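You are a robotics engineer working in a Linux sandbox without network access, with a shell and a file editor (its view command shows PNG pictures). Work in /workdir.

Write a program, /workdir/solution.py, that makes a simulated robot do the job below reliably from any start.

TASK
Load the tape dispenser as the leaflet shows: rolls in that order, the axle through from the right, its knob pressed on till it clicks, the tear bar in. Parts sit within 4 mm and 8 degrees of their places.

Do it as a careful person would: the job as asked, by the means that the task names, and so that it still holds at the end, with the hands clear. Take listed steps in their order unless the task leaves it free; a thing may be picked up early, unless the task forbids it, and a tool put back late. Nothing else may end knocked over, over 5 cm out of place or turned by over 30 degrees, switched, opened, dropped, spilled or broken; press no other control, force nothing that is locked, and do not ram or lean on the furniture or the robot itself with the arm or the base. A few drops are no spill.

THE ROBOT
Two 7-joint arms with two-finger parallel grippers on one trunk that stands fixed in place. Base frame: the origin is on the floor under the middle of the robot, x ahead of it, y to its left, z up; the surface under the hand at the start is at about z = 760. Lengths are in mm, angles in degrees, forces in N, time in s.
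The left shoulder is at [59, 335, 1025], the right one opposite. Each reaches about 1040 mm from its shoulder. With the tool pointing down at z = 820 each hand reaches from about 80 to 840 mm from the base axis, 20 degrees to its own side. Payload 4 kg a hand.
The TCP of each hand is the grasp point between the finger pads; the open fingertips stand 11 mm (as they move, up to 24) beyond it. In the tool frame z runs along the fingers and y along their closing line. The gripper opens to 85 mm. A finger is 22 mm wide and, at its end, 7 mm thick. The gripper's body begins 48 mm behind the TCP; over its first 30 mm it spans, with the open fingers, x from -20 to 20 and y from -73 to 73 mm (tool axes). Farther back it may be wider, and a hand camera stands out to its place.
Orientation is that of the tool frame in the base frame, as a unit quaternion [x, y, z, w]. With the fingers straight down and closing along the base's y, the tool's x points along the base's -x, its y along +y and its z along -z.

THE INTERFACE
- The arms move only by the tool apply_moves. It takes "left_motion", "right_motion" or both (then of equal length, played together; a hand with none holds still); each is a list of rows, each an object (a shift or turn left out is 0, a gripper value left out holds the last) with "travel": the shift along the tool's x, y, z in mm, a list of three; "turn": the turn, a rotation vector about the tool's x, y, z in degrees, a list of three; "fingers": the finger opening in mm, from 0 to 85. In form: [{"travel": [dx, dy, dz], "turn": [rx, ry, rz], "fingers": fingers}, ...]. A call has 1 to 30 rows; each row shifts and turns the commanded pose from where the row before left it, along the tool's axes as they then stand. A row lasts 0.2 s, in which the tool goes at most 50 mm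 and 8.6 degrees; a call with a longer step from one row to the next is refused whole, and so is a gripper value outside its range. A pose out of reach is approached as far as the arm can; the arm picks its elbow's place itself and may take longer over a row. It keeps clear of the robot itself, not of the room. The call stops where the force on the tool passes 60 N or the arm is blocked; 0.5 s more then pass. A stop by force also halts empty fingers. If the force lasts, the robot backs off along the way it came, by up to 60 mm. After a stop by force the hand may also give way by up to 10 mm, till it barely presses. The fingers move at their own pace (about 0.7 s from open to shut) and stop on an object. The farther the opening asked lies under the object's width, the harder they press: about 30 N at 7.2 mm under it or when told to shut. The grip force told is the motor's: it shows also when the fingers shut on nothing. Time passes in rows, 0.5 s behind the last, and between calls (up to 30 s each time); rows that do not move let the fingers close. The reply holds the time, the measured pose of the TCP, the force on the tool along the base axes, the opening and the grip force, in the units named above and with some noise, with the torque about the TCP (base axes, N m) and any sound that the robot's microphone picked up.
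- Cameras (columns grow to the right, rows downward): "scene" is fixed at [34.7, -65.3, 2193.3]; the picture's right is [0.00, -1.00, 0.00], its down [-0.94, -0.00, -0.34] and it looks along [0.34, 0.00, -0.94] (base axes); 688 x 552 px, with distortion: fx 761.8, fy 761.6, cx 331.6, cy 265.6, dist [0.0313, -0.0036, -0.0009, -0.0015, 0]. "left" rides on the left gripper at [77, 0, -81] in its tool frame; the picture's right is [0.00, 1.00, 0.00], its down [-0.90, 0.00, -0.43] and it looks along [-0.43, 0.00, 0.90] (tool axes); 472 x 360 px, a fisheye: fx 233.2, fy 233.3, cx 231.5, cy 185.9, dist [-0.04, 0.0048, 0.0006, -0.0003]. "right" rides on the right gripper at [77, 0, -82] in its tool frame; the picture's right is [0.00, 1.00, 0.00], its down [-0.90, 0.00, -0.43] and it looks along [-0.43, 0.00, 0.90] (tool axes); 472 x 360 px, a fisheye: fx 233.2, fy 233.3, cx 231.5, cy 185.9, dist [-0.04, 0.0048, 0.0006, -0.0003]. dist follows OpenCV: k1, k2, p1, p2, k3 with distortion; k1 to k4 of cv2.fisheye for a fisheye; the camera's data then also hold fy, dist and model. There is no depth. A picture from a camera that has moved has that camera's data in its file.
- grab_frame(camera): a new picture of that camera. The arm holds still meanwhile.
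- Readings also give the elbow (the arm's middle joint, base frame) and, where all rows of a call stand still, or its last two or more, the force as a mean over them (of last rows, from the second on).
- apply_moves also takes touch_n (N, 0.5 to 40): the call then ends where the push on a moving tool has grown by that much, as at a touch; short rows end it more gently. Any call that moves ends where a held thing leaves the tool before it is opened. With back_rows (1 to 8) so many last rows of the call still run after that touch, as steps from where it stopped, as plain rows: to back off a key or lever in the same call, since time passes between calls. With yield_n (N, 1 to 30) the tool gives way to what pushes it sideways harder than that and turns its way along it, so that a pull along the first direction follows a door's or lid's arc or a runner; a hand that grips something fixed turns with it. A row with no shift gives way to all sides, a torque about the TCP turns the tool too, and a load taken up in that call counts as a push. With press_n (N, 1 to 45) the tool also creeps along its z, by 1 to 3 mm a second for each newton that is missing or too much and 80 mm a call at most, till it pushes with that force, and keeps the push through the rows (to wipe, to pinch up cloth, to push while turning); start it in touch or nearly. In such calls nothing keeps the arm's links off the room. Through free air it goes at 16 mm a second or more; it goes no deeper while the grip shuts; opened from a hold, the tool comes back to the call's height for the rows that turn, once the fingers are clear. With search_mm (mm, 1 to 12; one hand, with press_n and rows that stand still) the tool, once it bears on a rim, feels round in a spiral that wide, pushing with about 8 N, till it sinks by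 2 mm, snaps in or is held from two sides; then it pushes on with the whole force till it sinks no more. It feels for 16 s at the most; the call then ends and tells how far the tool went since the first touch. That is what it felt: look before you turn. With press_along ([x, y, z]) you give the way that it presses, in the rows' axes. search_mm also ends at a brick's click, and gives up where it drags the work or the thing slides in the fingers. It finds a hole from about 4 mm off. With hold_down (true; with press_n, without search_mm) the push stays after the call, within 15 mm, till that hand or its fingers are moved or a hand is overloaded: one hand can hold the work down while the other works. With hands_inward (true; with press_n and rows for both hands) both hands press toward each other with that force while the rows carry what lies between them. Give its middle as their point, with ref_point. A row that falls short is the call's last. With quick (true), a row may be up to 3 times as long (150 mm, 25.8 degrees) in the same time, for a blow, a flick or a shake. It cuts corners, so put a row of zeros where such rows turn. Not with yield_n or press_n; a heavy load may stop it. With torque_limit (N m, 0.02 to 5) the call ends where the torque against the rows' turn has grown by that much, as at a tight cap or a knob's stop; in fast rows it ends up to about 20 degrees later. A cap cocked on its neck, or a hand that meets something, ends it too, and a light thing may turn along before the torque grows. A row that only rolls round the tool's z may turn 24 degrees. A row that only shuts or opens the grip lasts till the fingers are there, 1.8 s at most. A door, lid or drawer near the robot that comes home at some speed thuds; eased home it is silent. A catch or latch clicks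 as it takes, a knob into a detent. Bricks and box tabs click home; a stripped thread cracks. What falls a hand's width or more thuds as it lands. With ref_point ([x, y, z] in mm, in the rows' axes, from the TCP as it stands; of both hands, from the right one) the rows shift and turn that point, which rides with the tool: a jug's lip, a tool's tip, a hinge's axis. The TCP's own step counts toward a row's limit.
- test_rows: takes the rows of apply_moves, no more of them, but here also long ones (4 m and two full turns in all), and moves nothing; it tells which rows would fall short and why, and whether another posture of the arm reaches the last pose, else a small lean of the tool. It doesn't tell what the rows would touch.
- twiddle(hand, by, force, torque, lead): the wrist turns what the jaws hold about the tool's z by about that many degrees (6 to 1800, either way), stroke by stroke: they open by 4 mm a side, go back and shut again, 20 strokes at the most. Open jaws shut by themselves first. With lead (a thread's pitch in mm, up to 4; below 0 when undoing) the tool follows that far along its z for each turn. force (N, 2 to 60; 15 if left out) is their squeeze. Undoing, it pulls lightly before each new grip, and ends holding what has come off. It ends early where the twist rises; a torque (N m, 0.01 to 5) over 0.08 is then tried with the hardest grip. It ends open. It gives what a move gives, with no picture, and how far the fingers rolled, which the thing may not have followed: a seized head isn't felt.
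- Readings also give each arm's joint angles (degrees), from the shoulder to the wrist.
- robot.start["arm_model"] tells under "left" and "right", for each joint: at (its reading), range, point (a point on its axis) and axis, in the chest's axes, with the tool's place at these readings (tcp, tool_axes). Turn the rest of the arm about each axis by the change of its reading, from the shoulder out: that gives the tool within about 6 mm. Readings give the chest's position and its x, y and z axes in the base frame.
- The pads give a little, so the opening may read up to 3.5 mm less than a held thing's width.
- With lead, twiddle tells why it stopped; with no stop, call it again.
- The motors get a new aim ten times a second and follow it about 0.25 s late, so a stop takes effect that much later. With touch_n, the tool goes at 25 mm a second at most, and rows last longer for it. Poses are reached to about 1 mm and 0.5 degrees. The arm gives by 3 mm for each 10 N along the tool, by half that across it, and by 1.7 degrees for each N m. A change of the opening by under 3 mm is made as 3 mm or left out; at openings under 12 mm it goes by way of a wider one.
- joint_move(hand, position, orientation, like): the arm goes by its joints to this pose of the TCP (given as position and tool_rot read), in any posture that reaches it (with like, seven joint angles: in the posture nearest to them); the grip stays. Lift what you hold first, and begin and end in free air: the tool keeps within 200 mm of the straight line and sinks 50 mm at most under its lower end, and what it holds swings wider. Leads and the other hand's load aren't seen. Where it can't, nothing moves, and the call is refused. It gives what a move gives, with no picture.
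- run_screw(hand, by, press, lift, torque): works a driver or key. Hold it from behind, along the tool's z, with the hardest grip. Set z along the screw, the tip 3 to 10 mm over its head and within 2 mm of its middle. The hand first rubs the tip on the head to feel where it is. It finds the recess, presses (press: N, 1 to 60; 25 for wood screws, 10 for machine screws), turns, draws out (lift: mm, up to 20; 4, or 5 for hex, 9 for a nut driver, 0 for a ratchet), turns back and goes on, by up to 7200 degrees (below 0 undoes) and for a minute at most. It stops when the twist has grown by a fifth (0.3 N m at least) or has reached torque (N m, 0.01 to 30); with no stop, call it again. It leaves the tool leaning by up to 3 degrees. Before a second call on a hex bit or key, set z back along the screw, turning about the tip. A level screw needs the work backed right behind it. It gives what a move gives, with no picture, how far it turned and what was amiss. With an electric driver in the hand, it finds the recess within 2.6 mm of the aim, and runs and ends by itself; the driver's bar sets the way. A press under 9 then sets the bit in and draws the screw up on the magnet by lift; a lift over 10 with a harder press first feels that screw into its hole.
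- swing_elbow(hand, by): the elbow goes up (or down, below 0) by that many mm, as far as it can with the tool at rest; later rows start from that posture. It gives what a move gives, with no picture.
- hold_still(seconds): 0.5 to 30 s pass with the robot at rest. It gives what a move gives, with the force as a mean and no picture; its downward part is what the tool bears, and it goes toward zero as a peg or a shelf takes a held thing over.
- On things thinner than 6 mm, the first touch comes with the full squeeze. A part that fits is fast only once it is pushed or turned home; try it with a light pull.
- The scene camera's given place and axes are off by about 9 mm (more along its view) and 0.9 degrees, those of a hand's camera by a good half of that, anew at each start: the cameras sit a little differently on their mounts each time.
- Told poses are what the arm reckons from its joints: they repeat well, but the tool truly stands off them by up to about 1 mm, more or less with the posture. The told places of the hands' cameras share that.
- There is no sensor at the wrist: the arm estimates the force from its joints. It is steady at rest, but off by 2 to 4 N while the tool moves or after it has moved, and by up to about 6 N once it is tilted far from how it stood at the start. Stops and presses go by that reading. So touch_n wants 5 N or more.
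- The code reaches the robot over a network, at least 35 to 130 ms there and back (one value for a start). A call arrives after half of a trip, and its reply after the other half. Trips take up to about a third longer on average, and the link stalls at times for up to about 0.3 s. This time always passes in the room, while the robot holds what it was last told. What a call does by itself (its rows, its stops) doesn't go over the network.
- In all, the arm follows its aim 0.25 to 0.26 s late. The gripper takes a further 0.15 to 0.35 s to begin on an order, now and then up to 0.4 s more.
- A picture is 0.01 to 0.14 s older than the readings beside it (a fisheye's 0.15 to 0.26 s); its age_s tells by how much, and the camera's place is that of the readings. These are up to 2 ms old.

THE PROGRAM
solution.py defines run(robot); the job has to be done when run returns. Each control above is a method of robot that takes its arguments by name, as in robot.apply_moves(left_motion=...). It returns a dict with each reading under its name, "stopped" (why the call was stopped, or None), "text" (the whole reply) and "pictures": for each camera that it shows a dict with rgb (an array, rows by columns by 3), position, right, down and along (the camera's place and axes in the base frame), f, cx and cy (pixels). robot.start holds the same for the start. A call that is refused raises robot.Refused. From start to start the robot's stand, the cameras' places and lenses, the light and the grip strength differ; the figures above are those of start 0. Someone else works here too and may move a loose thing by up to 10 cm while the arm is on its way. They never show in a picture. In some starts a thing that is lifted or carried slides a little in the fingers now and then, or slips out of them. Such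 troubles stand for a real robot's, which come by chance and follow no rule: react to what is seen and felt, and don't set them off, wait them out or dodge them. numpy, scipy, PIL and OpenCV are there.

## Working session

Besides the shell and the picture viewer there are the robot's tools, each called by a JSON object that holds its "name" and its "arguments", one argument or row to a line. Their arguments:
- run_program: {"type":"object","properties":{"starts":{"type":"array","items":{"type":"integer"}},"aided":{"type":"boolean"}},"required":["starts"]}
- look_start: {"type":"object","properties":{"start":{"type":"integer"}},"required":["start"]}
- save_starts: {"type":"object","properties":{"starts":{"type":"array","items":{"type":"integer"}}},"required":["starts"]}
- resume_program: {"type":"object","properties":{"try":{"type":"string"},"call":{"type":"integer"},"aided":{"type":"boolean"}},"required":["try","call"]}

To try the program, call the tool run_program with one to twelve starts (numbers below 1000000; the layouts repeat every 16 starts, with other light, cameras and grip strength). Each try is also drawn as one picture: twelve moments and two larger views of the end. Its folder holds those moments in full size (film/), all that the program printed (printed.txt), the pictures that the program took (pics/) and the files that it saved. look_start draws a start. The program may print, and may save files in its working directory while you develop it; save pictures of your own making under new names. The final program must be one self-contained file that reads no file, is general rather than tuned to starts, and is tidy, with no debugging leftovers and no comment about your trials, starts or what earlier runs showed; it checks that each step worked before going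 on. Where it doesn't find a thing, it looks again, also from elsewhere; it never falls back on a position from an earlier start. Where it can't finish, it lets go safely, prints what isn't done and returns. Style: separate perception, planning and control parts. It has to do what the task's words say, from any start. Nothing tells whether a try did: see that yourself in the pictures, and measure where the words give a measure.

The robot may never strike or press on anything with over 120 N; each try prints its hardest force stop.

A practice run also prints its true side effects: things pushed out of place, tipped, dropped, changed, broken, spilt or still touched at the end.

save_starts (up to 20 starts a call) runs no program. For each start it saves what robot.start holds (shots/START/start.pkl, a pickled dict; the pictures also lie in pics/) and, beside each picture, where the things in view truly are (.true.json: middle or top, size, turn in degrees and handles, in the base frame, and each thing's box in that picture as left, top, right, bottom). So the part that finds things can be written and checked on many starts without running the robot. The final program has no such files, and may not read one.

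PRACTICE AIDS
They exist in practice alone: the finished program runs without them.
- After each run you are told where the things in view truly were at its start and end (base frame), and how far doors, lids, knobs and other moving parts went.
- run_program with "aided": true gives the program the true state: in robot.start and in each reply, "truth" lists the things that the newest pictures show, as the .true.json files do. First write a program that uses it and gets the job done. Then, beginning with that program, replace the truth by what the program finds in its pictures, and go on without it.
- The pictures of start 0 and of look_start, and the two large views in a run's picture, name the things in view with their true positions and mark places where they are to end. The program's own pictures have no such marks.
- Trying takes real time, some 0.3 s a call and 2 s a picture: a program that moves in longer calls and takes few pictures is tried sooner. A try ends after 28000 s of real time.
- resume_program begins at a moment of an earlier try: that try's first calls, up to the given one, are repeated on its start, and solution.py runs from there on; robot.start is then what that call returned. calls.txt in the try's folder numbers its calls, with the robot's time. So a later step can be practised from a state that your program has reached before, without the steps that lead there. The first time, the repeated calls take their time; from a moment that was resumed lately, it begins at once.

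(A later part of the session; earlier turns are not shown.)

```bash
cd /workdir; cat src/c_perception.py
```

```text
# ----------------------------------------------------------------------------------------------
# Perception: pictures and outline fitting
# ----------------------------------------------------------------------------------------------

class Thing:
    """Something with a shape and a pose. If it rides on a carrier, local is its pose on that."""

    def __init__(self, name, shape, pose=None):
        self.name, self.shape, self.local, self.carrier = name, shape, pose, None

    @property
    def pose(self):
        return self.carrier.pose @ self.local if self.carrier else self.local

    @pose.setter
    def pose(self, pose):
        self.local = inverse(self.carrier.pose) @ pose if self.carrier else pose

    @property
    def place(self):
        return self.pose[:3, 3]

    def put(self, local, carrier=None):
        self.local, self.carrier = local, carrier


def camera_mount(picture, tool):
    """A hand's camera as a thing whose pose is given in the tool frame."""
    axes = np.array([picture['right'], picture['down'], picture['along']], float).T
    return Thing('camera', [], inverse(tool) @ pose_of(picture['position'], Rotation.from_matrix(axes).as_matrix()))


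class Shot:
    """A picture of a hand's fisheye camera."""

    def __init__(self, picture, mount, tool, opening):
        self.mount = mount
        self.gripper = Thing('gripper', gripper_shape(opening), tool)
        self.focal = np.array([picture['f'], picture['fy']])
        self.centre = np.array([picture['cx'], picture['cy']])
        self.lens = np.r_[picture['dist'][3::-1], 1.0]
        rgb = picture['rgb'].astype(np.float32)
        self.linear = cv2.GaussianBlur((rgb / 255) ** 2.2, (0, 0), 0.6)
        self.log = np.log(cv2.GaussianBlur(rgb, (0, 0), 0.7) + 10)

    @property
    def camera(self):
        return self.gripper.pose @ self.mount.pose

    def project(self, points):
        local = carry(inverse(self.camera), points)
        radius = np.hypot(local[..., 0], local[..., 1]) + 1e-9
        angle = np.minimum(np.arctan2(radius, local[..., 2]), 1.8)
        spread = angle * np.polyval(self.lens, angle ** 2) / radius
        return local[..., :2] * spread[..., None] * self.focal + self.centre

    def shows(self, pixels, margin=4):
        """Which pixels lie in the picture and in the lens's circle."""
        size = np.array(self.log.shape[1::-1])
        return (np.all((pixels > margin) & (pixels < size - 1 - margin), axis=-1)
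                & (norm(pixels - self.centre, axis=-1) < size[0] / 2 - 4 - margin))

    def overlooks(self, points, steepness):
        """Whether all the points are in the picture, with the sine of the view's slope at least steepness."""
        return self.shows(self.project(points)).all() and unit(self.camera[:3, 3] - points)[:, 2].min() >= steepness

    def surfaces(self, points, things):
        """For each prism of the things, how far before the points the line of sight meets it."""
        eye = self.camera[:3, 3]
        rays, ranges = unit(points - eye), norm(points - eye, axis=-1)
        for thing in things:
            local_eye, local_rays = carry(inverse(thing.pose), eye), rays @ thing.pose[:3, :3]
            for prism in thing.shape:
                yield thing, prism, ranges - prism.distance(local_eye, local_rays)

    def uncovered(self, things=()):
        """A mask of the pixels that show neither the gripper nor one of the things."""
        rows, columns = np.indices(self.log.shape[:2])
        mask = self.shows(np.stack([columns, rows], axis=-1), 1).astype(np.float32)
        for thing in [self.gripper, *things]:
            for prism in thing.shape:
                pixels = self.project(carry(thing.pose, prism.points)).round().astype(np.int32)
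                cv2.fillConvexPoly(mask, cv2.convexHull(pixels), 0)
        return cv2.erode(mask, np.ones((3, 3)), borderValue=0)

    def colours(self, points, things=()):
        """The log colours at those of the points that are in free view."""
        pixels = self.project(points).reshape(1, -1, 2)
        return sample(self.log, pixels)[sample(self.uncovered(things), pixels) > 0.5]


def sample(image, pixels):
    pixels = pixels.astype(np.float32)
    return cv2.remap(image, pixels[..., 0], pixels[..., 1], cv2.INTER_LINEAR, borderMode=cv2.BORDER_REPLICATE)


class Outline:
    """Points of a thing's outline where a shot should show them."""
    STEP, EDGES = 0.5, 4

    def __init__(self, thing, shot, others=()):
        self.thing, self.shot = thing, shot
        eye = carry(inverse(thing.pose), shot.camera[:3, 3])
        pieces = [(*prism.outline(eye), prism.tint) for prism in thing.shape if prism.tint]
        points, tangents, outward = (np.vstack([piece[i] for piece in pieces]) @ thing.pose[:3, :3].T
                                     for i in range(3))
        points = points + thing.place
        tints = np.vstack([np.tile(piece[3], (len(piece[0]), 1)) for piece in pieces])

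        keep = shot.shows(shot.project(points))
        for owner, prism, ahead in shot.surfaces(points + 0.8 * outward, dict.fromkeys([thing, shot.gripper, *others])):
            keep &= ahead < 2
            if owner is thing and prism.tint:
                keep &= np.isinf(ahead) | np.any(tints != prism.tint, axis=1)
        self.points, self.outward, self.tints = points[keep], outward[keep], tints[keep]
        self.pixels = shot.project(self.points)
        self.across = shot.project(self.points + self.outward) - self.pixels
        self.along = unit(shot.project(self.points + tangents[keep]) - self.pixels)

    def edges(self, span):
        """For each point the best edges within span pixels: their outward offsets and strengths.

        Log colour tells which steps belong to the material; linear colour tells just where they are.
        """
        if not len(self.points):
            return np.zeros((2, 0, self.EDGES))
        steps = np.arange(-span - 3, span + 3.01, self.STEP)
        line = self.pixels[:, None] + steps[:, None] * unit(self.across)[:, None]
        log, linear = (sum(sample(image, line + k * self.along[:, None]) for k in (-1.5, 0, 1.5)) / 3
                       for image in (self.shot.log, self.shot.linear))
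        level = np.einsum('nsc,nc->ns', log, self.tints)
        rise = np.maximum(level[:, :-8] - level[:, 8:], 0) * self.shot.shows(line[:, 4:-4], 2)
        if span <= 3:
            level = np.einsum('nsc,nc->ns', linear, self.tints / (linear.mean(1) + 0.002))
        slope = level[:, 1:-3] - level[:, 3:-1] + level[:, :-4] - level[:, 4:]
        before, here, after = slope[:, 1:-3], slope[:, 2:-2], slope[:, 3:-1]
        peak = (here > before) & (here >= after) & (here > 0)
        bend = np.where(peak, 4 * here - 2 * (before + after), np.inf)
        offsets = steps[4:-4] + self.STEP * (after - before) / bend
        strengths = peak * rise ** 2 / (rise ** 2 + 0.6)
        best = np.argsort(-strengths, axis=1)[:, :self.EDGES]
        return np.array([np.take_along_axis(values, best, 1) for values in (offsets, strengths)])

    def confirmed(self):
        """For each point, from 0 to 1, how well the picture shows an edge right there."""
        return agreement(*self.edges(3), np.zeros(len(self.points)), 1.2).max(1)

    def sensitivity(self, target):
        """How many pixels each point moves outward for each part of a twist of the target."""
        if target is self.thing:
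            frame, sign = target.pose, 1
        elif target is self.shot.mount:
            frame, sign = self.shot.camera, -1
        else:
            return np.zeros((len(self.points), 6))
        arms, outward = carry(inverse(frame), self.points), self.outward @ frame[:3, :3]
        return sign * norm(self.across, axis=1)[:, None] * np.hstack([outward, np.radians(np.cross(arms, outward))])


def agreement(offsets, strengths, moved, tolerance):
    """How well each edge agrees with an outline that has moved by so many pixels."""
    return strengths * np.exp(-0.5 * ((offsets - moved[..., None]) / tolerance) ** 2)


def support(thing, shot, others=()):
    """How much of a thing's outline the picture confirms; small if little of it is in view.

    The ends count as much as the sides, so that a long thing can't slip along itself unnoticed.
    """
    outline = Outline(thing, shot, others)
    confirmed = outline.confirmed()
    ends = np.abs(outline.outward @ thing.pose[:3, 1]) > 0.5
    whole = confirmed.sum() / max(len(confirmed), 1)
    shares = [(confirmed[group].sum() + whole) / (group.sum() + 1) for group in (ends, ~ends)]
    return np.sqrt(np.prod(shares)) * min(len(confirmed) / 24, 1)


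def fit(freedom, views, others=(), search=True):
    """Move targets (things or camera mounts) till the outlines lie on the pictures' edges.

    freedom gives for each target how far off it may be, as a twist in its own frame; views are
    pairs of a thing and a shot. With search the whole range is tried first.
    """
    spreads = np.concatenate(list(freedom.values())).astype(float)
    free = spreads > 0
    total = np.zeros(free.sum())
    passes = [(None, (2.5, 2, 1.5))] * search + [(6, (2.5, 1.8, 1.3)), (3, (1.2, 0.8, 0.8))]
    for span, tolerances in passes:
        outlines = [Outline(thing, shot, others) for thing, shot in views]
        effect = np.vstack([np.hstack([outline.sensitivity(target) for target in freedom]) for outline in outlines])
        effect = effect[:, free] * spreads[free]
        if len(effect) < 6:
            return
        reach = span or np.clip(np.ceil(np.percentile(np.abs(effect).sum(1), 75)), 7, 40)
        offsets, strengths = np.concatenate([outline.edges(reach) for outline in outlines], axis=1)
        guesses = np.zeros((1, len(total))) if span else best_guesses(effect, offsets, strengths)
        change = settle(guesses, effect, offsets, strengths, tolerances, total)
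        total += change
        steps = np.zeros(len(spreads))
        steps[free] = change * spreads[free]
        for target, step in zip(freedom, steps.reshape(-1, 6)):
            target.pose = target.pose @ twist(step)


def best_guesses(effect, offsets, strengths):
    guesses = np.random.default_rng(0).uniform(-1, 1, (1500, effect.shape[1]))
    guesses[0] = 0
    some = slice(None, None, len(effect) // 120 + 1)
    scores = agreement(offsets[some], strengths[some], guesses @ effect[some].T, 2.5).max(2).sum(1)
    return guesses[np.argsort(-scores)[:12]]


def settle(guesses, effect, offsets, strengths, tolerances, total):
    """Robust least squares from each guess, in units of the spreads; gives the best result."""
    for tolerance in np.repeat(tolerances, 3):
        votes = agreement(offsets, strengths, guesses @ effect.T, tolerance)
        weights = votes.max(2)
        aims = np.sum(votes * offsets, axis=2) / (votes.sum(2) + 1e-9)
        stiffness = (effect.T * weights[:, None]) @ effect + 2 * np.eye(len(total))
        guesses = np.linalg.solve(stiffness, ((weights * aims) @ effect - 2 * total)[..., None])[..., 0]
    return guesses[agreement(offsets, strengths, guesses @ effect.T, tolerances[-1]).max(2).sum(1).argmax()]
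```

```bash
cd /workdir; cat src/d_finding.py
```

```text
# ----------------------------------------------------------------------------------------------
# Perception: finding the parts and reading the leaflet
# ----------------------------------------------------------------------------------------------

ROLL_FOOTPRINT = (ROLL_DIAMETER - 4, ROLL_WIDTH + 6)


def grid(xs, ys, z=0.0):
    xs, ys = np.meshgrid(xs, ys, indexing='ij')
    return np.stack([xs, ys, np.full(xs.shape, z)], axis=-1)


def blobs(shots, levels, masks, plane, extent, size, yaws, count):
    """Poses in a plane at which a rectangle of that size stands out in the level images, best first."""
    pitch = float(np.clip(min(size) / 8, 2, 6))
    inner = np.maximum(np.round(np.divide(size, 2 * pitch) - 0.5).astype(int), 0)
    margin, found = 3, []
    for yaw in yaws:
        frame = plane @ turn(yaw * Z)
        half = np.abs(turn(yaw * Z)[:2, :2].T) @ extent + np.divide(size, 2) + (margin + 1) * pitch
        points = grid(*(np.arange(-h, h, pitch) for h in half))
        total = weight = 0
        for shot, level, mask in zip(shots, levels, masks):
            pixels = shot.project(carry(frame, points))
            seen = sample(mask, pixels)
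            total, weight = total + seen * sample(level, pixels), weight + seen
        seen = np.minimum(weight, 1)
        level = total / (weight + 1e-6) * seen

        def mean(reach, offset=(0, 0)):
            window = (2 * int(reach[1]) + 1, 2 * int(reach[0]) + 1)
            share, value = (np.roll(cv2.blur(image, window), offset, (0, 1)) for image in (seen, level))
            return value / (share + 1e-3), share

        inside, visible = mean(inner)
        steps = []
        for reach, offset in (((1, inner[1]), (inner[0] + margin, 0)), ((inner[0], 1), (0, inner[1] + margin))):
            for sign in (-1, 1):
                outside, share = mean(reach, np.multiply(offset, sign))
                steps.append((inside - outside) * np.minimum(2 * share, 1))
        score = (np.minimum(*steps[:2]) + np.mean(steps, axis=0)) * np.clip(2.5 * visible - 1, 0, 1)
        score[np.any(np.abs(carry(turn(yaw * Z), points)[..., :2]) > extent, axis=-1)] = 0
        peaks = np.argwhere((score > 0.15) & (score >= cv2.dilate(score, np.ones((7, 7)))))
        found += [(score[i, j], frame @ shift(*points[i, j])) for i, j in peaks]
    poses = []
    for _, pose in sorted(found, key=first, reverse=True):
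        if len(poses) < count and all(norm(pose[:3, 3] - other[:3, 3]) > 20 for other in poses):
            poses.append(pose)
    return poses


def chroma(colours):
    """Log colours without their brightness."""
    return colours - np.mean(colours, axis=-1, keepdims=True)


def tape_colour(colours):
    """The colour of patterned tape: that of its part least like white."""
    whiteness = colours.min(1) - 2 * norm(chroma(colours + BOARD_COLOUR), axis=1)
    return np.median(colours[whiteness <= np.percentile(whiteness, 40)], axis=0)


def tape_tint(colour):
    direction = colour - 0.75 * colour.mean()
    return tuple(4 * direction / (direction @ direction) ** 0.75)


def colour_gap(one, other):
    """How unlike two colours are; hue counts most, as print and shade change the rest."""
    def features(colours):
        hue = chroma(colours + BOARD_COLOUR)
        strength = norm(hue, axis=-1, keepdims=True)
        return np.concatenate([hue / np.hypot(strength, 0.25), 0.3 * strength, 0.25 * colours.max(-1)[..., None]], -1)
    return norm(features(one) - features(other), axis=-1)


def match(gaps):
    """The best column for each row, the widest gap among them, and by how much any other choice is worse."""
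    rows, columns = linear_sum_assignment(gaps)
    rivals = []
    for pair in zip(rows, columns):
        without = gaps.copy()
        without[pair] = 10
        rivals.append(without[linear_sum_assignment(without)].sum())
    return columns, gaps[rows, columns].max(), min(rivals) - gaps[rows, columns].sum()


def calibrate_on_pads(mount, shots):
    """Find a camera's mount roughly, from where it sees its own gripper's pads."""
    views, told, results = [(shot.gripper, shot) for shot in shots], mount.pose, []
    for depth in (0, -12, 12, -24, 24):
        mount.pose = told @ shift(z=depth)
        fit({mount: (10, 10, 8, 0, 0, 1)}, views)
        results.append((np.mean([support(*view) for view in views]), mount.pose))
    mount.pose = max(results, key=first)[1]


class Part(Thing):
    """A thing that can be searched for.

    From above it covers its footprint, whose middle lies at middle in its own frame. At rest its
    origin is at height above the board. An outline with less support than enough is not believed.
    Its home is where it rested before it was first lifted.
    """
    tumbles = False

    def __init__(self, name, shape, footprint, enough, height=0.0, middle=(0, 0, 0)):
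        super().__init__(name, shape)
        self.footprint, self.enough, self.height, self.middle = footprint, enough, height, np.array(middle, float)
        self.home, self.lifted = None, False

    def fit(self, shots, spread, others):
        fit({self: spread}, [(self, shot) for shot in shots], others)

    def support(self, shot, others):
        return support(self, shot, others)

    def attitudes(self, pose):
        """Poses from which to fit the part if it has come to lie about there."""
        return [pose]

    def leeway(self, size):
        """The spread for a lost part that may be so far off."""
        return size, size, 0, 0, 0, size / 2


class Axle(Part):
    """It may lie in its cradle, on the board or on the table."""
    tumbles = True

    def attitudes(self, pose):
        return [shift(z=rise) @ pose for rise in (0, -BOARD_THICKNESS, BOARD_THICKNESS)]

    def leeway(self, size):
        return size, size, 0, size / 6, 0, size / 2


class Round(Part):
    """A short round part, which may fall any way up. Its colour is relative to the board's."""
    tumbles = True

    def __init__(self, name, shape, footprint, enough, diameter, colour):
        super().__init__(name, shape, footprint, enough, diameter / 2)
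        self.colour = colour

    def attitudes(self, pose):
        angles = [(0, 90), *itertools.product(range(0, 180, 30), [0]), *itertools.product(range(0, 360, 60), [55])]
        return [pose] + [upright(pose[:3, 3], yaw) @ turn(pitch * X) for yaw, pitch in angles]

    def leeway(self, size):
        return size, size, size, 2 * size, 0, 2 * size


class Bar(Part):
    """The tear bar. Its ends hardly show: they are told by where its sides stop."""

    def sides(self, shot, others):
        """For points on the lines of its sides: how far along they are, and how well they are confirmed."""
        line = Thing('line', [plate((BAR_THICKNESS, 2 * BAR_LENGTH), BAR_HEIGHT / 2, METAL)], self.pose)
        outline = Outline(line, shot, others)
        return carry(inverse(self.pose), outline.points)[:, 1], outline.confirmed()

    def fit(self, shots, spread, others):
        super().fit(shots, (spread[0], 0, *spread[2:]), others)
        along, confirmed = np.hstack([self.sides(shot, others) for shot in shots])
        offsets = np.arange(-BAR_LENGTH / 2, BAR_LENGTH / 2, 0.5)
        scores = (np.abs(along - offsets[:, None]) < BAR_LENGTH / 2) @ (confirmed - 0.4) - 0.01 * np.abs(offsets)
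        self.pose = self.pose @ shift(y=offsets[scores.argmax()])
        super().fit(shots, np.minimum(spread, 4), others)

    def support(self, shot, others):
        along, confirmed = self.sides(shot, others)
        inside, beyond = np.abs(along) < BAR_LENGTH / 2, np.abs(np.abs(along) - BAR_LENGTH / 2 - 15) < 12
        return confirmed[inside].sum() / max(inside.sum(), 50) - confirmed[beyond].sum() / max(2 * beyond.sum(), 1)


def new_roll(colour):
    return Round('roll', roll_shape(tape_tint(colour), tape_tint(-colour)), ROLL_FOOTPRINT, 0.45, ROLL_DIAMETER, colour)


class Scene:
    """What is known of the board and the parts."""

    def __init__(self):
        self.board = Part('board', [plate(BOARD_SIZE, 0, PALE_WOOD)], BOARD_SIZE, 0.3)
        self.stand = Part('stand', stand_shape(), (85, 2 * STAND_END), 0.4, middle=(0, 0, 20))
        self.axle = Axle('axle', axle_shape(), (19, HEAD_LENGTH + SHAFT_LENGTH), 0.4, CRADLE_HEIGHT,
                         middle=(0, SHAFT_LENGTH / 2, 0))
        self.knob = Round('knob', knob_shape(), (KNOB_DIAMETER, KNOB_LENGTH + 4), 0.5, KNOB_DIAMETER, KNOB_COLOUR)
        self.bar = Bar('tear bar', bar_shape(), (6, BAR_LENGTH), 0.5, BAR_HEIGHT / 2, middle=(0, 0, BAR_HEIGHT / 2))
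        self.table, self.leaflet = Thing('table', table_shape()), Thing('leaflet', leaflet_shape())
        self.table.put(np.eye(4), self.board)
        self.rolls = []

    def parts(self, *but):
        """The parts whose poses are known."""
        every = [self.stand, self.axle, self.knob, self.bar, *self.rolls]
        return [part for part in every if part.pose is not None and part not in but]

    def board_colour(self, shot):
        """The board's log colour in a shot; other colours are taken relative to it."""
        across, along = np.divide(BOARD_SIZE, 2) - 8
        points = carry(self.board.pose, grid(np.arange(-across, across, 8), np.arange(-along, along, 8)))
        colours = shot.colours(points, self.parts())
        if len(colours) < 10:
            colours = shot.log.reshape(-1, 3)
        return np.median(colours[colours.sum(1) >= np.median(colours.sum(1))], axis=0)

    def colour_at(self, pose, shot, end=0):
        """The colour of the tape of a roll at that pose, or of its end toward -x or +x; None if it is hidden."""
        angles, ys = np.meshgrid(np.radians(np.arange(0, 360, 6)), np.linspace(-5, 5, 5))
        radial = np.stack([np.cos(angles), 0 * ys, np.sin(angles)], axis=-1).reshape(-1, 3)
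        axial = np.where(ys.reshape(-1, 1) > 0, Y, -Y)
        points = carry(pose, np.vstack([radial * ROLL_DIAMETER / 2 + ys.reshape(-1, 1) * Y,
                                        radial * (ROLL_DIAMETER / 2 - 3) + axial * ROLL_WIDTH / 2]))
        outward = np.vstack([radial, axial]) @ pose[:3, :3].T
        lit = (np.sum(unit(shot.camera[:3, 3] - points) * outward, axis=1) > 0.25) & (outward[:, 2] > 0.6)
        lit &= np.tile(end * radial[:, 0], 2) >= 0.45 * abs(end)
        colours = shot.colours(points[lit]) if lit.any() else []
        return tape_colour(colours - self.board_colour(shot)) if len(colours) > 10 else None

    def looks_like(self, part, shot):
        """Whether the colour of a roll that is not held is its own rather than another roll's."""
        if part not in self.rolls or part.carrier not in (None, self.stand):
            return True
        colour = self.colour_at(part.pose, shot)
        if colour is None:
            return False
        gaps = {roll: colour_gap(colour, roll.colour) for roll in self.rolls}
        return gaps[part] < min(0.28, min(gaps.values()) + 0.05)

    def knob_is_reversed(self, shot):
        """Whether the shot shows the bore in the end that was taken to be closed, or none in the open one."""
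        facing = unit(shot.camera[:3, 3] - self.knob.place) @ self.knob.pose[:3, 1]
        face = self.knob.pose @ shift(y=np.sign(facing) * KNOB_LENGTH / 2)
        circle = np.array([carry(turn(angle * Y), X) for angle in range(0, 360, 20)])
        middle, rim = (shot.colours(carry(face, radius * circle)) for radius in (2, 9))
        if abs(facing) < 0.2 or min(len(middle), len(rim)) < 9:
            return False
        return (np.median(middle, axis=0).mean() < np.median(rim, axis=0).mean() - 0.2) == (facing > 0)

    def resting(self, part):
        """The pose in which a part would rest, the right way up, where it now is."""
        return upright((*part.place[:2], self.board.place[2] + part.height), heading(part.pose))

    def beside_board(self, points):
        return np.any(2 * np.abs(carry(inverse(self.board.pose), points)[..., :2]) > BOARD_SIZE)

    def clearance(self, part, pose):
        """How high a part at that pose is above the board, or above the table if it is beside the board."""
        points = carry(pose, part.shape[0].points)
        return points[:, 2].min() - self.board.place[2] + BOARD_THICKNESS * self.beside_board(points)

    def backdrop(self, part, shot):
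        """The colour that a part is seen against, relative to the board's."""
        over_stand = np.all(2 * np.abs(carry(inverse(self.stand.pose), part.place)[:2]) < self.stand.footprint)
        if over_stand and part.carrier in (None, self.stand):
            return STAND_ON_BOARD
        if part.carrier is None and self.beside_board(part.place):
            around = shot.colours(part.place + grid(*[np.linspace(-50, 50, 12)] * 2))
            if len(around):
                return np.median(around, axis=0) - self.board_colour(shot)
        return 0

    def has_room(self, part):
        """Whether a loose part is neither sunk into the board nor in another part's place."""
        return (part.carrier is not None or not part.tumbles or self.clearance(part, part.pose) > -6
                and all(norm(part.place - other.place) > 14 for other in self.parts(part)))

    def best_fit(self, part, shots, poses, spread, pool=np.mean):
        """Fit a part from each of the poses; gives the best support, pooled over the shots, and its pose."""
        before, best, others = part.local, (0.0, None), self.parts()
        for part.pose in poses:
            if part in self.rolls:
                part.shape[0].tint = tape_tint(part.colour - self.backdrop(part, shots[0]))
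            part.fit(shots, spread, others)
            quality = pool([part.support(shot, others) for shot in shots])
            if quality > best[0] and self.has_room(part) and self.looks_like(part, shots[0]):
                best = quality, part.pose
        part.local = before
        return best

    def track(self, part, shots, spread, poses=None, pool=np.mean):
        """Fit a part near where it was, or near the poses; if that fails, its pose stays as it was."""
        quality, pose = self.best_fit(part, shots, [part.pose] if poses is None else poses, spread, pool)
        if quality >= part.enough:
            part.pose = pose
        return quality >= part.enough

    def follow(self, part, shot, spreads):
        """The same with the first of the spreads that does about as well as any."""
        fits = [self.best_fit(part, [shot], [part.pose], spread) for spread in spreads]
        best = max(map(first, fits))
        if best >= part.enough:
            part.pose = next(pose for quality, pose in fits if quality > best - 0.06)
        return best >= part.enough

    def spots_by_shape(self, part, shots, yaws, margin, steepness=0.6):
        """Poses on the board, or up to margin beside it, at which the shots show a part's footprint whole."""
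        tint, ends = np.float32(part.shape[0].tint), np.outer((-0.5, 0.5), part.footprint[1] * Y)
        levels = [np.clip((shot.log - self.board_colour(shot)) @ tint, -1, 3) for shot in shots]
        masks = [shot.uncovered(other for other in self.parts(part) if other.carrier is not part) for shot in shots]
        poses = blobs(shots, levels, masks, self.board.pose @ shift(z=part.height + part.middle[2]),
                      np.divide(BOARD_SIZE, 2) + margin, part.footprint, yaws, 5)
        return [pose @ shift(*-part.middle) for pose in poses
                if any(shot.overlooks(carry(pose, ends), steepness) for shot in shots)]

    def spots_by_colour(self, part, shot):
        """The same for patches of a part's colour on or around the board; large ones near the board come first."""
        half, plane = np.divide(BOARD_SIZE, 2), self.board.pose @ shift(z=part.height)
        points = grid(*(np.arange(-reach, reach, 2) for reach in half + 200))
        pixels = shot.project(carry(plane, points))
        alike = colour_gap(sample(shot.log, pixels) - self.board_colour(shot), part.colour) < 0.22
        alike = np.uint8(alike & (sample(shot.uncovered(), pixels) > 0.5))
        stats = cv2.connectedComponentsWithStats(cv2.morphologyEx(alike, cv2.MORPH_CLOSE, np.ones((3, 3))))[2][1:]
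        found = []
        for left, top, width, height, area in stats:
            middle = points[top + height // 2, left + width // 2]
            place = carry(plane, middle[None])
            printed = self.leaflet.shape[0].depth(carry(inverse(self.leaflet.pose), place)) > 15
            if 30 < area < 1500 and not printed and shot.overlooks(place, 0.6):
                found.append((area / (1 + np.maximum(np.abs(middle[:2]) - half, 0).max() / 40), shift(*place[0])))
        return [spot for _, spot in sorted(found, key=first, reverse=True)[:6]]

    def grounded(self, part, pose, shot):
        """A pose moved along the line of sight till the part lies on the board or the table."""
        ray = pose[:3, 3] - shot.camera[:3, 3]
        return shift(*-ray / ray[2] * self.clearance(part, pose)) @ pose

    def seek(self, part, shots, yaws, steepness=0.6):
        """Search the shots for a part that rests on the board, turned by one of the yaws, like best_fit."""
        width, length = part.footprint
        return self.best_fit(part, shots, self.spots_by_shape(part, shots, yaws, width / 2 - 17, steepness),
                             (10, 8 + length / 15, 0, 0, 0, 2 + 300 / length), max)

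    def seek_lost(self, part, shot):
        """The same for a part that may be turned anyhow or, if it tumbles, lie beside the board or on something."""
        if isinstance(part, Round):
            spots = self.spots_by_colour(part, shot)
        else:
            spots = self.spots_by_shape(part, [shot], range(0, 360, 4), 20 + 130 * part.tumbles)
        poses = [pose for spot in spots for pose in part.attitudes(spot)]
        grounded = [self.grounded(part, pose, shot) for pose in poses if part.tumbles]
        return self.fit_lost(part, [shot], grounded, poses)

    def fit_lost(self, part, shots, likely, rough):
        """Like best_fit: closely from the likely poses, and with wide leeway from the rough ones."""
        return max(self.best_fit(part, shots, likely, part.leeway(6)),
                   self.best_fit(part, shots, rough, part.leeway(12)), key=first)

    def find_board(self, shots):
        levels = [shot.log @ np.float32(PALE_WOOD) for shot in shots]
        poses = blobs(shots, levels, [shot.uncovered() for shot in shots], shift(600, 0, SURFACE + BOARD_THICKNESS),
                      (300, 400), BOARD_SIZE, range(-15, 16, 3), 3)
        return self.track(self.board, shots, (15, 25, 0, 0, 0, 3), poses, max)

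    def calibrate(self, mount, shots):
        """Refine a camera's mount and the stand's pose together; true if the shots bear them out."""
        views = [(self.stand, shot) for shot in shots]
        fit({self.stand: (10, 10, 8, 0, 0, 5)}, views)
        for _ in range(2):
            fit({mount: (3, 3, 3, 1, 1, 1), self.stand: (5, 5, 5, 0, 0, 3)},
                views + [(shot.gripper, shot) for shot in shots], search=False)
        return min(support(*view) for view in views[-2:]) >= self.stand.enough

    def level(self, height):
        """Set the height of the board's top."""
        for thing in (self.board, self.stand):
            thing.pose = upright((*thing.place[:2], height), heading(thing.pose))

    def find_rolls(self, shot):
        """Add the rolls that stand on the board right under the camera."""
        board = self.board_colour(shot)
        level = 4 * norm(chroma(shot.log - board), axis=2) + 2 * np.maximum((board - shot.log).min(2) - 0.4, 0)
        plane, inner = self.board.pose @ shift(z=ROLL_DIAMETER / 2), np.divide(BOARD_SIZE, 2) - 15
        for pose in blobs([shot], [np.minimum(level, 2)], [shot.uncovered(self.parts())], plane, inner,
                          ROLL_FOOTPRINT, [0], 14):
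            if abs(unit(shot.camera[:3, 3] - pose[:3, 3]) @ plane[:3, 1]) > 0.37:
                continue
            roll = self.roll_near(pose, shot)
            if (roll and np.all(np.abs(carry(inverse(plane), roll.place)[:2]) < inner)
                    and all(norm(roll.place - part.place) > 22 for part in self.parts())):
                self.rolls.append(roll)

    def roll_near(self, pose, shot):
        """The roll, of whatever colour, that stands about there; or None.

        A faint outline will do if, unlike a shadow or the knob, one vivid colour fills it from end to end.
        """
        for spread in ((8, 10, 0, 0, 0, 12), (3, 3, 0, 0, 0, 5)):
            colour = self.colour_at(pose, shot)
            if colour is None:
                return None
            roll = new_roll(colour)
            quality, pose = self.best_fit(roll, [shot], [pose], spread)
            if quality < 0.28:
                return None
        roll.put(pose)
        ends = [self.colour_at(pose, shot, end) for end in (-1, 1)]
        filled = all(end is not None and colour_gap(end, colour) < 0.35 for end in ends)
        return roll if quality > 0.7 or filled and norm(chroma(colour)) > 0.22 else None

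    def find_parts(self, shots):
        """Find the loose parts in shots from along the board."""
        self.rolls.clear()
        for shot in shots:
            self.find_rolls(shot)
        for part in (self.knob, self.axle, self.bar):
            quality, pose = max((self.seek(part, [shot], range(-12, 13, 4)) for shot in shots), key=first)
            part.put(pose if quality >= part.enough else None)

    def read_leaflet(self, shot):
        """The rolls, from left to right, as the leaflet's picture from above shows them; None if in doubt."""
        footprint = np.multiply(self.stand.footprint, PRINT_SCALE)
        panel = Part('panel', [plate(footprint, 0, PRINT)], footprint, 0.6)
        slope = self.board.pose @ shift(BOARD_SIZE[0] / 2 + LEAFLET_GAP, 0, -BOARD_THICKNESS)
        slope = slope @ turn(-LEAFLET_SLOPE * Y)
        poses = blobs([shot], [shot.log @ np.float32(PRINT)], [shot.uncovered()], slope @ shift(x=130), (130, 600),
                      footprint, [0], 4)
        if not self.track(panel, [shot], (8, 8, 12, 0, 4, 3), poses):
            return None
        self.leaflet.pose = slope @ shift(y=carry(inverse(slope), panel.place)[1])
        margins = grid(footprint[0] / 2 * np.array([-1.3, -1.2, 1.2, 1.3]), np.arange(-50, 50, 2))
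        spots = [PRINT_SCALE * grid(HOLE_X + np.arange(-17, 18, 2), y + np.arange(-4, 5)) for y in SLOT_YS]
        paper, *patches = (shot.colours(carry(panel.pose, points)) for points in (margins, *spots))
        if min(map(len, (paper, *patches))) < 50:
            return None
        colours = [tape_colour(patch - np.median(paper, axis=0) + PAPER_ON_BOARD) for patch in patches]
        chosen, worst, margin = match(np.array([[colour_gap(colour, roll.colour) for roll in self.rolls]
                                                for colour in colours]))
        return [self.rolls[index] for index in chosen] if worst < 0.4 and margin > 0.06 else None
```

```bash
cd /workdir; cat src/e_planning.py src/f_control.py
```

```text
# ----------------------------------------------------------------------------------------------
# Planning: seats, grips and tool poses
# ----------------------------------------------------------------------------------------------

SIDES = {'left': 1, 'right': -1}
DOWN = turn(180 * Y)
WRIST_TO_TCP, EASY_REACH, FULL_REACH = 309.5, 700.0, 720.0
PARKING_AHEAD, PARKING_ASIDE, PARKING_ROOM = 340.0, 480.0, 320.0
CLEAR_HEIGHT = SURFACE + 130
SIGHT = carry(turn(-15 * Y), Z)

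ROLL_SEATS = [shift(HOLE_X, y, HOLE_Z + 0.5) for y in SLOT_YS]
AXLE_SEAT = shift(HOLE_X, -STAND_END - HEAD_LENGTH / 2, HOLE_Z)
HEAD_TO_KNOB = HEAD_LENGTH / 2 + SHAFT_LENGTH + KNOB_LENGTH / 2
KNOB_SEAT = shift(y=HEAD_TO_KNOB) @ AXLE_SEAT
BAR_SEAT = shift(GROOVE_X, 0, GROOVE_FLOOR + BAR_HEIGHT / 2)

# The fingers close along a part's x. The TCP stays depth short of the part's origin, and offset
# along its y. The tool may spin about the part's y, by another angle at each end of the way, and
# lean about its x. The steep leans serve for a part that has fallen over, and call for a new grip.
# Widths: of the part, and the openings to come with, to hold and to let go.
Grip = namedtuple('Grip', 'hands yaws depth offset spin lean steep width opening squeeze release')
ROLL_GRIP = Grip(('left', 'right'), (90, 270), 16, 0, 24, 15, (30, 45, 60, 75, 90, 105), ROLL_DIAMETER, 60, 38, 54)
AXLE_GRIP = Grip(('right',), (270,), 14, -2, 30, 0, (), HEAD_DIAMETER, 48, 0, 44)
KNOB_GRIP = Grip(('left',), (270,), 18, 2, 40, 0, (25, 45), KNOB_DIAMETER, 44, 0, 44)
BAR_GRIP = Grip(('left', 'right'), (270, 90), 24, 0, 0, 20, (), BAR_THICKNESS, 24, 0, 16)
HEAD_GRIP = AXLE_GRIP._replace(offset=-3.5)
STOP_GRIP = KNOB_GRIP._replace(depth=14, opening=36)

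# Where there is no room beside a part, it is taken by its ends, and put back to be gripped anew.
ROLL_END_GRIP = Grip((), (180, 0), 18, 0, 24, 0, (), ROLL_WIDTH, 29, 8, 25)
KNOB_END_GRIP = Grip((), (180,), 18, 0, 40, 0, (), KNOB_LENGTH, 36, 0, 32)
GRIPS = {'roll': (ROLL_GRIP, ROLL_END_GRIP), 'axle': (AXLE_GRIP,), 'tear bar': (BAR_GRIP,),
         'knob': (KNOB_GRIP, KNOB_END_GRIP, KNOB_END_GRIP._replace(yaws=(0,)))}
Grasp = namedtuple('Grasp', 'hand grip hold approach')
DETOUR, MAX_TILT = 100.0, 50.0
CAMERA_HOUSING = box((55, 100), (-22, 22), (-110, -65), None)


def shoulder(hand):
    return np.array([59.0, 335.0 * SIDES[hand], 1025.0])


def bearing(hand, tool):
    x, y, _ = tool[:3, 3] - shoulder(hand)
    return np.degrees(np.arctan2(y, x))


def parking_place(side):
    return np.array([PARKING_AHEAD, PARKING_ASIDE * side, SURFACE + 240])


def overreach(hand, tool):
    """How far the wrist would be beyond easy reach, there or a little higher, or too near the parked hand."""
    wrist = carry(tool, -WRIST_TO_TCP * Z) - shoulder(hand)
    room = norm((tool[:3, 3] - parking_place(-SIDES[hand]))[:2])
    return max(norm(wrist) - EASY_REACH, norm(wrist + 70 * Z) - EASY_REACH, PARKING_ROOM - room, 0)


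def coordinates(hand, tool):
    """A tool pose as position, tilt from straight down, and a yaw within the wrist's range."""
    axis = np.cross(tool[:3, 2], Z)
    tilt = unit(axis) * np.degrees(np.arctan2(norm(axis), -tool[2, 2]))
    yaw = heading(turn(-tilt) @ tool @ DOWN)
    return np.r_[tool[:3, 3], tilt, bearing(hand, tool) + (yaw - bearing(hand, tool)) % 360]


def tool_pose(values):
    return shift(*values[:3]) @ turn(values[3:6]) @ turn(values[6] * Z) @ DOWN


def straight_way(hand, start, end, step):
    """Tool poses from start to end, each at most a row apart; a long turn begins with quick rolls."""
    start, end = coordinates(hand, start), coordinates(hand, end)
    rows = max(norm(end[:3] - start[:3]) / step, norm(end[3:6] - start[3:6]) / 6, 1)
    way = []
    while abs(end[6] - start[6]) > 5 * rows + 22:
        start[6] += 22 * np.sign(end[6] - start[6])
        way.append(tool_pose(start))
    rows = int(np.ceil(max(rows, (norm(end[3:6] - start[3:6]) + abs(end[6] - start[6])) / 8.2)))
    return way + [tool_pose(start + (end - start) * k / rows) for k in range(1, rows + 1)]


def raised(hand, tool, height):
    """A tool pose lifted to at least that height, and drawn toward the shoulder as far as reach needs."""
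    tool = shift(z=max(height - tool[2, 3], 0)) @ tool
    wrist = carry(tool, -WRIST_TO_TCP * Z) - shoulder(hand)
    excess = norm(wrist[:2]) - np.sqrt(max(FULL_REACH ** 2 - wrist[2] ** 2, 0))
    return shift(*-max(excess, 0) * unit(wrist[:2])) @ tool


def mid_posture(hand, tool):
    """Joint angles, far from their limits, that bring the tool about there."""
    towards, side = bearing(hand, tool), SIDES[hand]
    return [-side * towards, 40, 0, 70, 0, 70, side * (180 + towards - coordinates(hand, tool)[6])]


def parking_pose(hand, yaw):
    return tool_pose(np.r_[parking_place(SIDES[hand]), 0, 0, 0, yaw])


def view_pose(hand, mount, target, distance, yaw, tilt=0):
    """A tool pose that shows the target from so far, tipped ahead by tilt and outward as reach needs."""
    outward = unit(np.cross(target - shoulder(hand), Z))
    poses = [shift(*target) @ turn(more * outward) @ turn(-tilt * Y) @ turn(yaw * Z) @ DOWN
             @ shift(*(-distance * SIGHT - mount.place)) for more in range(0, 55, 3)]
    return min(poses, key=lambda pose: overreach(hand, pose))


def hold_pose(grip, lean):
    """The pose of a part in the tool frame when it is gripped."""
    return inverse(shift(y=grip.offset) @ turn(lean * X) @ turn(grip.yaws[0] * Z) @ DOWN @ shift(z=-grip.depth))


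def spin_for(hand, grip, pose, hold):
    """The least spin that lets a hand hold a part at a pose; and its cost, which grows fast beyond reach."""
    outward = -1 if pose[:3, 0] @ (pose[:3, 3] - shoulder(hand)) > 0 else 1
    cost, spin = min((spin + 2 * overreach(hand, pose @ turn(outward * spin * Y) @ inverse(hold)), spin)
                     for spin in range(0, grip.spin + 1, 2))
    return turn(outward * spin * Y), cost


def tool_for(hand, grip, pose, hold):
    """The tool pose that has a part at a pose."""
    return pose @ spin_for(hand, grip, pose, hold)[0] @ inverse(hold)


def tilt_of(tool):
    return np.degrees(np.arccos(np.clip(-tool[2, 2], -1, 1)))


def route(hand, grip, hold, home, seats):
    """How a part that is held so gets to its seats: the cost, and 'carry', 'hand over' or 'put back'."""
    lean = np.degrees(np.arcsin(min(abs(hold[2, 1]), 1)))
    if lean > MAX_TILT + 5:
        return DETOUR, 'hand over'
    routes = [(DETOUR + lean + spin_for(hand, grip, home, hold)[1], 'put back')]
    if hand in grip.hands and lean < grip.lean + 18:
        routes.append((0.5 * lean + max(spin_for(hand, grip, seat, hold)[1] for seat in seats), 'carry'))
    return min(routes)


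def effort(hand, tool, liked_yaw):
    """The cost of a tool pose: for tilt, reach and the wrist's turn."""
    yaw = coordinates(hand, tool)[6]
    near_stop = abs(yaw - bearing(hand, tool) - 180) > 160
    return tilt_of(tool) + 2 * overreach(hand, tool) + 0.03 * abs(yaw - liked_yaw) + 2 * DETOUR * near_stop


def overlap(one, other):
    """How deep two things reach into each other; below 0 if they are apart."""
    depths = []
    for solid, visitor in ((one, other), (other, one)):
        points = carry(inverse(solid.pose) @ visitor.pose, np.vstack([prism.points for prism in visitor.shape]))
        depths += [prism.depth(points) for prism in solid.shape]
    return max(depths)


def grasps(part, grip, seats):
    """Ways to take a part with a grip, each with its cost. hold is the part's pose in the tool frame, and
    approach the tool's in the part's frame; they differ by a turn that leaves the part as it is."""
    symmetries = [turn((yaw - grip.yaws[0]) * Z) @ turn(spin * Y)
                  for yaw in grip.yaws for spin in range(0, 360 if grip.spin else 1, 4)]
    leans = [*range(-grip.lean, grip.lean + 1, 5), *grip.steep, *np.negative(grip.steep)]
    for hand, lean in itertools.product(SIDES, leans):
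        hold = hold_pose(grip, lean)
        onward = route(hand, grip, hold, part.home, seats)[0]
        for approach in symmetries @ inverse(hold):
            tool = part.pose @ approach
            if tilt_of(tool) < MAX_TILT and overreach(hand, tool) < 35:
                yield onward + effort(hand, tool, grip.yaws[0]), Grasp(hand, grip, hold, approach)


def choose_grasp(part, seats, obstacles, favourite, failed):
    """The best grasp that leaves the gripper some room and is unlike those that have failed; or None."""
    grippers = {grip: Thing('gripper', gripper_shape(grip.opening) + [CAMERA_HOUSING]) for grip in GRIPS[part.name]}
    least, choice = (4 + len(failed)) * DETOUR, None
    for cost, grasp in sorted((way for grip in grippers for way in grasps(part, grip, seats)), key=first):
        cost += 12 * (grasp.hand != favourite)
        cost += sum(40 * (other.grip == grasp.grip) + 10 * (other.hand == grasp.hand)
                    + 30 * (abs(other.approach[:3, 1] @ grasp.approach[:3, 1]) > 0.9) for other in failed)
        if cost < least:
            gripper = grippers[grasp.grip]
            gripper.pose = part.pose @ grasp.approach
            depth = max(overlap(gripper, obstacle) for obstacle in obstacles)
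            cost += 20 * max(depth + 2, 0)
            if depth < 3 + len(failed) and cost < least:
                least, choice = cost, grasp
    return choice


def meeting_pose(taker, board):
    """Where a roll changes hands: over the board, with each hand coming from its own side."""
    side = SIDES[taker]
    return shift(board[0, 3], 0, SURFACE + 160) @ turn(-45 * side * X) @ turn(90 * (side + 1) * Z)


def offering_pose(giver, meeting, hold):
    """The tool pose that has a roll there, held along its axis, with the fingers across the taker's."""
    tools = [meeting @ turn(flip * Z) @ turn(spin * Y) @ inverse(hold) for flip in (0, 180) for spin in (90, -90)]
    return min((tool for tool in tools if tool[:3, 2] @ meeting[:3, 1] < 0), key=lambda tool: effort(giver, tool, 180))


# ----------------------------------------------------------------------------------------------
# Control: the arms
# ----------------------------------------------------------------------------------------------

class Setback(Exception):
    """A step has not worked."""


class Rig:
    """Both arms and the robot's latest readings."""

    def __init__(self, robot):
        self.robot, self.readings = robot, robot.start
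        self.arms = {hand: Arm(self, hand) for hand in SIDES}

    def call(self, control, **arguments):
        try:
            reply = getattr(self.robot, control)(**arguments)
        except self.robot.Refused as refusal:
            raise Setback(f'{control} was refused: {refusal}') from None
        if 'left_position' in reply:
            self.readings = reply
        return reply

    def resume(self):
        """Plan on from where the tools are."""
        for arm in self.arms.values():
            arm.aim, arm.rows = arm.pose, []

    def move(self, **options):
        """Play the rows that the arms have queued; gives the reason if they were stopped."""
        busy = [arm for arm in self.arms.values() if arm.rows]
        count = max((len(arm.rows) for arm in busy), default=0)
        motions = {f'{arm.hand}_motion': arm.rows + [STILL] * (count - len(arm.rows)) for arm in busy}
        for arm in busy:
            arm.rows = []
        for start in range(0, count, 30):
            chunk = {name: rows[start:start + 30] for name, rows in motions.items()}
            stopped = self.call('apply_moves', **chunk, **options)['stopped']
            if stopped:
                self.resume()
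                return stopped
        return None

    def go(self):
        """Play the queued rows, which should meet nothing."""
        stopped = self.move()
        if stopped:
            raise Setback(stopped)

    def squeeze(self, force, rows):
        """Press the hands toward each other; true if something snapped home."""
        left, right = self.arms['left'], self.arms['right']
        middle = carry(inverse(right.pose), left.pose[:3, 3]) / 2
        reply = self.call('apply_moves', left_motion=[STILL] * rows, right_motion=[STILL] * rows,
                          press_n=force, hands_inward=True, ref_point=middle.tolist())
        self.resume()
        return 'snap' in str(reply.get('heard'))


STILL = {'travel': [0, 0, 0]}


class Arm:
    """One arm with its gripper and camera.

    aim is the tool pose that its queued rows lead to; it last shut its fingers with grip, at gripped_at.
    """

    def __init__(self, rig, hand):
        self.rig, self.hand = rig, hand
        self.aim, self.rows = self.pose, []
        self.grip = self.gripped_at = None
        self.mount = camera_mount(rig.readings['pictures'][hand], self.pose)

    def reading(self, name):
        return self.rig.readings[f'{self.hand}_{name}']

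    @property
    def pose(self):
        return pose_of(self.reading('position'), Rotation.from_quat(self.reading('tool_rot')).as_matrix())

    def shot(self, reply):
        return Shot(reply['pictures'][self.hand], self.mount, self.pose, self.reading('width'))

    def look(self):
        return self.shot(self.rig.call('grab_frame', camera=self.hand))

    def holds(self):
        return abs(self.reading('width') - self.grip.width) < 2.5

    def is_at(self, goal):
        miss = step_between(self.pose, goal)
        return norm(miss[:3]) < 4 and norm(miss[3:]) < 2

    def to(self, goal, step=48.0):
        """Queue a straight move."""
        for pose in straight_way(self.hand, self.aim, goal, step):
            row = step_between(self.aim, pose)
            row = np.r_[row[:3].round(1), row[3:].round(2)]
            self.rows.append({'travel': row[:3].tolist(), 'turn': row[3:].tolist()})
            self.aim = self.aim @ twist(row)
        return self

    def fingers(self, opening):
        """Queue a row that only moves the fingers."""
        self.rows.append({'fingers': opening})
        return self

    def go(self):
        self.rig.go()

    def land(self, goal):
        """Go straight to a goal in free air and rest there.

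        The arm ignores the smallest changes of its aim, so the last row is made a sizeable one.
        """
        detour = shift(z=3) @ goal @ turn(1.5 * Z)
        self.to(detour).to(goal).rows.append(STILL)
        self.go()
        if self.is_at(goal):
            self.aim = self.pose
        return self.is_at(goal)

    def travel(self, goal, opening=None):
        """Go to a goal over the top of everything; if the arm falls short, in another posture."""
        way = step_between(self.aim, goal)
        if norm(way[:2]) > 15 or norm(way[3:]) > 10:
            self.rise()
            if goal[2, 3] < CLEAR_HEIGHT - 1:
                self.to(raised(self.hand, goal, CLEAR_HEIGHT))
        if opening is not None and abs(self.reading('width') - opening) > 2:
            if not self.rows:
                self.to(shift(z=3) @ goal)
            self.rows[0]['fingers'] = opening
        if not self.land(goal):
            self.to(raised(self.hand, self.pose, CLEAR_HEIGHT + 90)).go()
            self.swing_to(raised(self.hand, goal, CLEAR_HEIGHT + 70))
            if not self.land(goal):
                raise Setback(f'the {self.hand} arm does not reach')

    def rise(self):
        """Queue a move straight up to the clear height."""
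        if self.aim[2, 3] < CLEAR_HEIGHT - 1:
            self.to(raised(self.hand, self.aim, CLEAR_HEIGHT), 35)
        return self

    def swing_to(self, goal):
        """Go to a high goal by the joints, into a posture that leaves room both ways."""
        self.rig.call('joint_move', hand=self.hand, position=goal[:3, 3].tolist(),
                      orientation=Rotation.from_matrix(goal[:3, :3]).as_quat().tolist(),
                      like=mid_posture(self.hand, goal))
        self.aim = self.pose

    def feel(self, goal, force):
        """Go straight to a goal, but stop at a touch; gives how far short of it the tool is."""
        self.to(goal, 5)
        self.rig.move(touch_n=force)
        return norm(self.pose[:3, 3] - goal[:3, 3])

    def search_down(self, force, width):
        """Feel round for an opening under what is held, and press it in."""
        self.rows = [STILL] * 2
        self.rig.move(press_n=force, search_mm=width, press_along=(-self.pose[2, :3]).tolist())
        self.rig.resume()

    def shut(self, grip):
        self.fingers(grip.squeeze).go()
        self.grip, self.gripped_at = grip, self.pose

    def let_go(self, opening, distance):
        """Open the fingers, draw them back and rest there."""
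        self.fingers(opening).to(self.aim @ shift(z=-distance), 28).rows.append(STILL)
        self.go()

    def park(self):
        goal = parking_pose(self.hand, np.clip(coordinates(self.hand, self.aim)[6], 90, 270))
        if norm(goal[:3, 3] - self.aim[:3, 3]) > 5:
            self.rise().to(goal).go()
```

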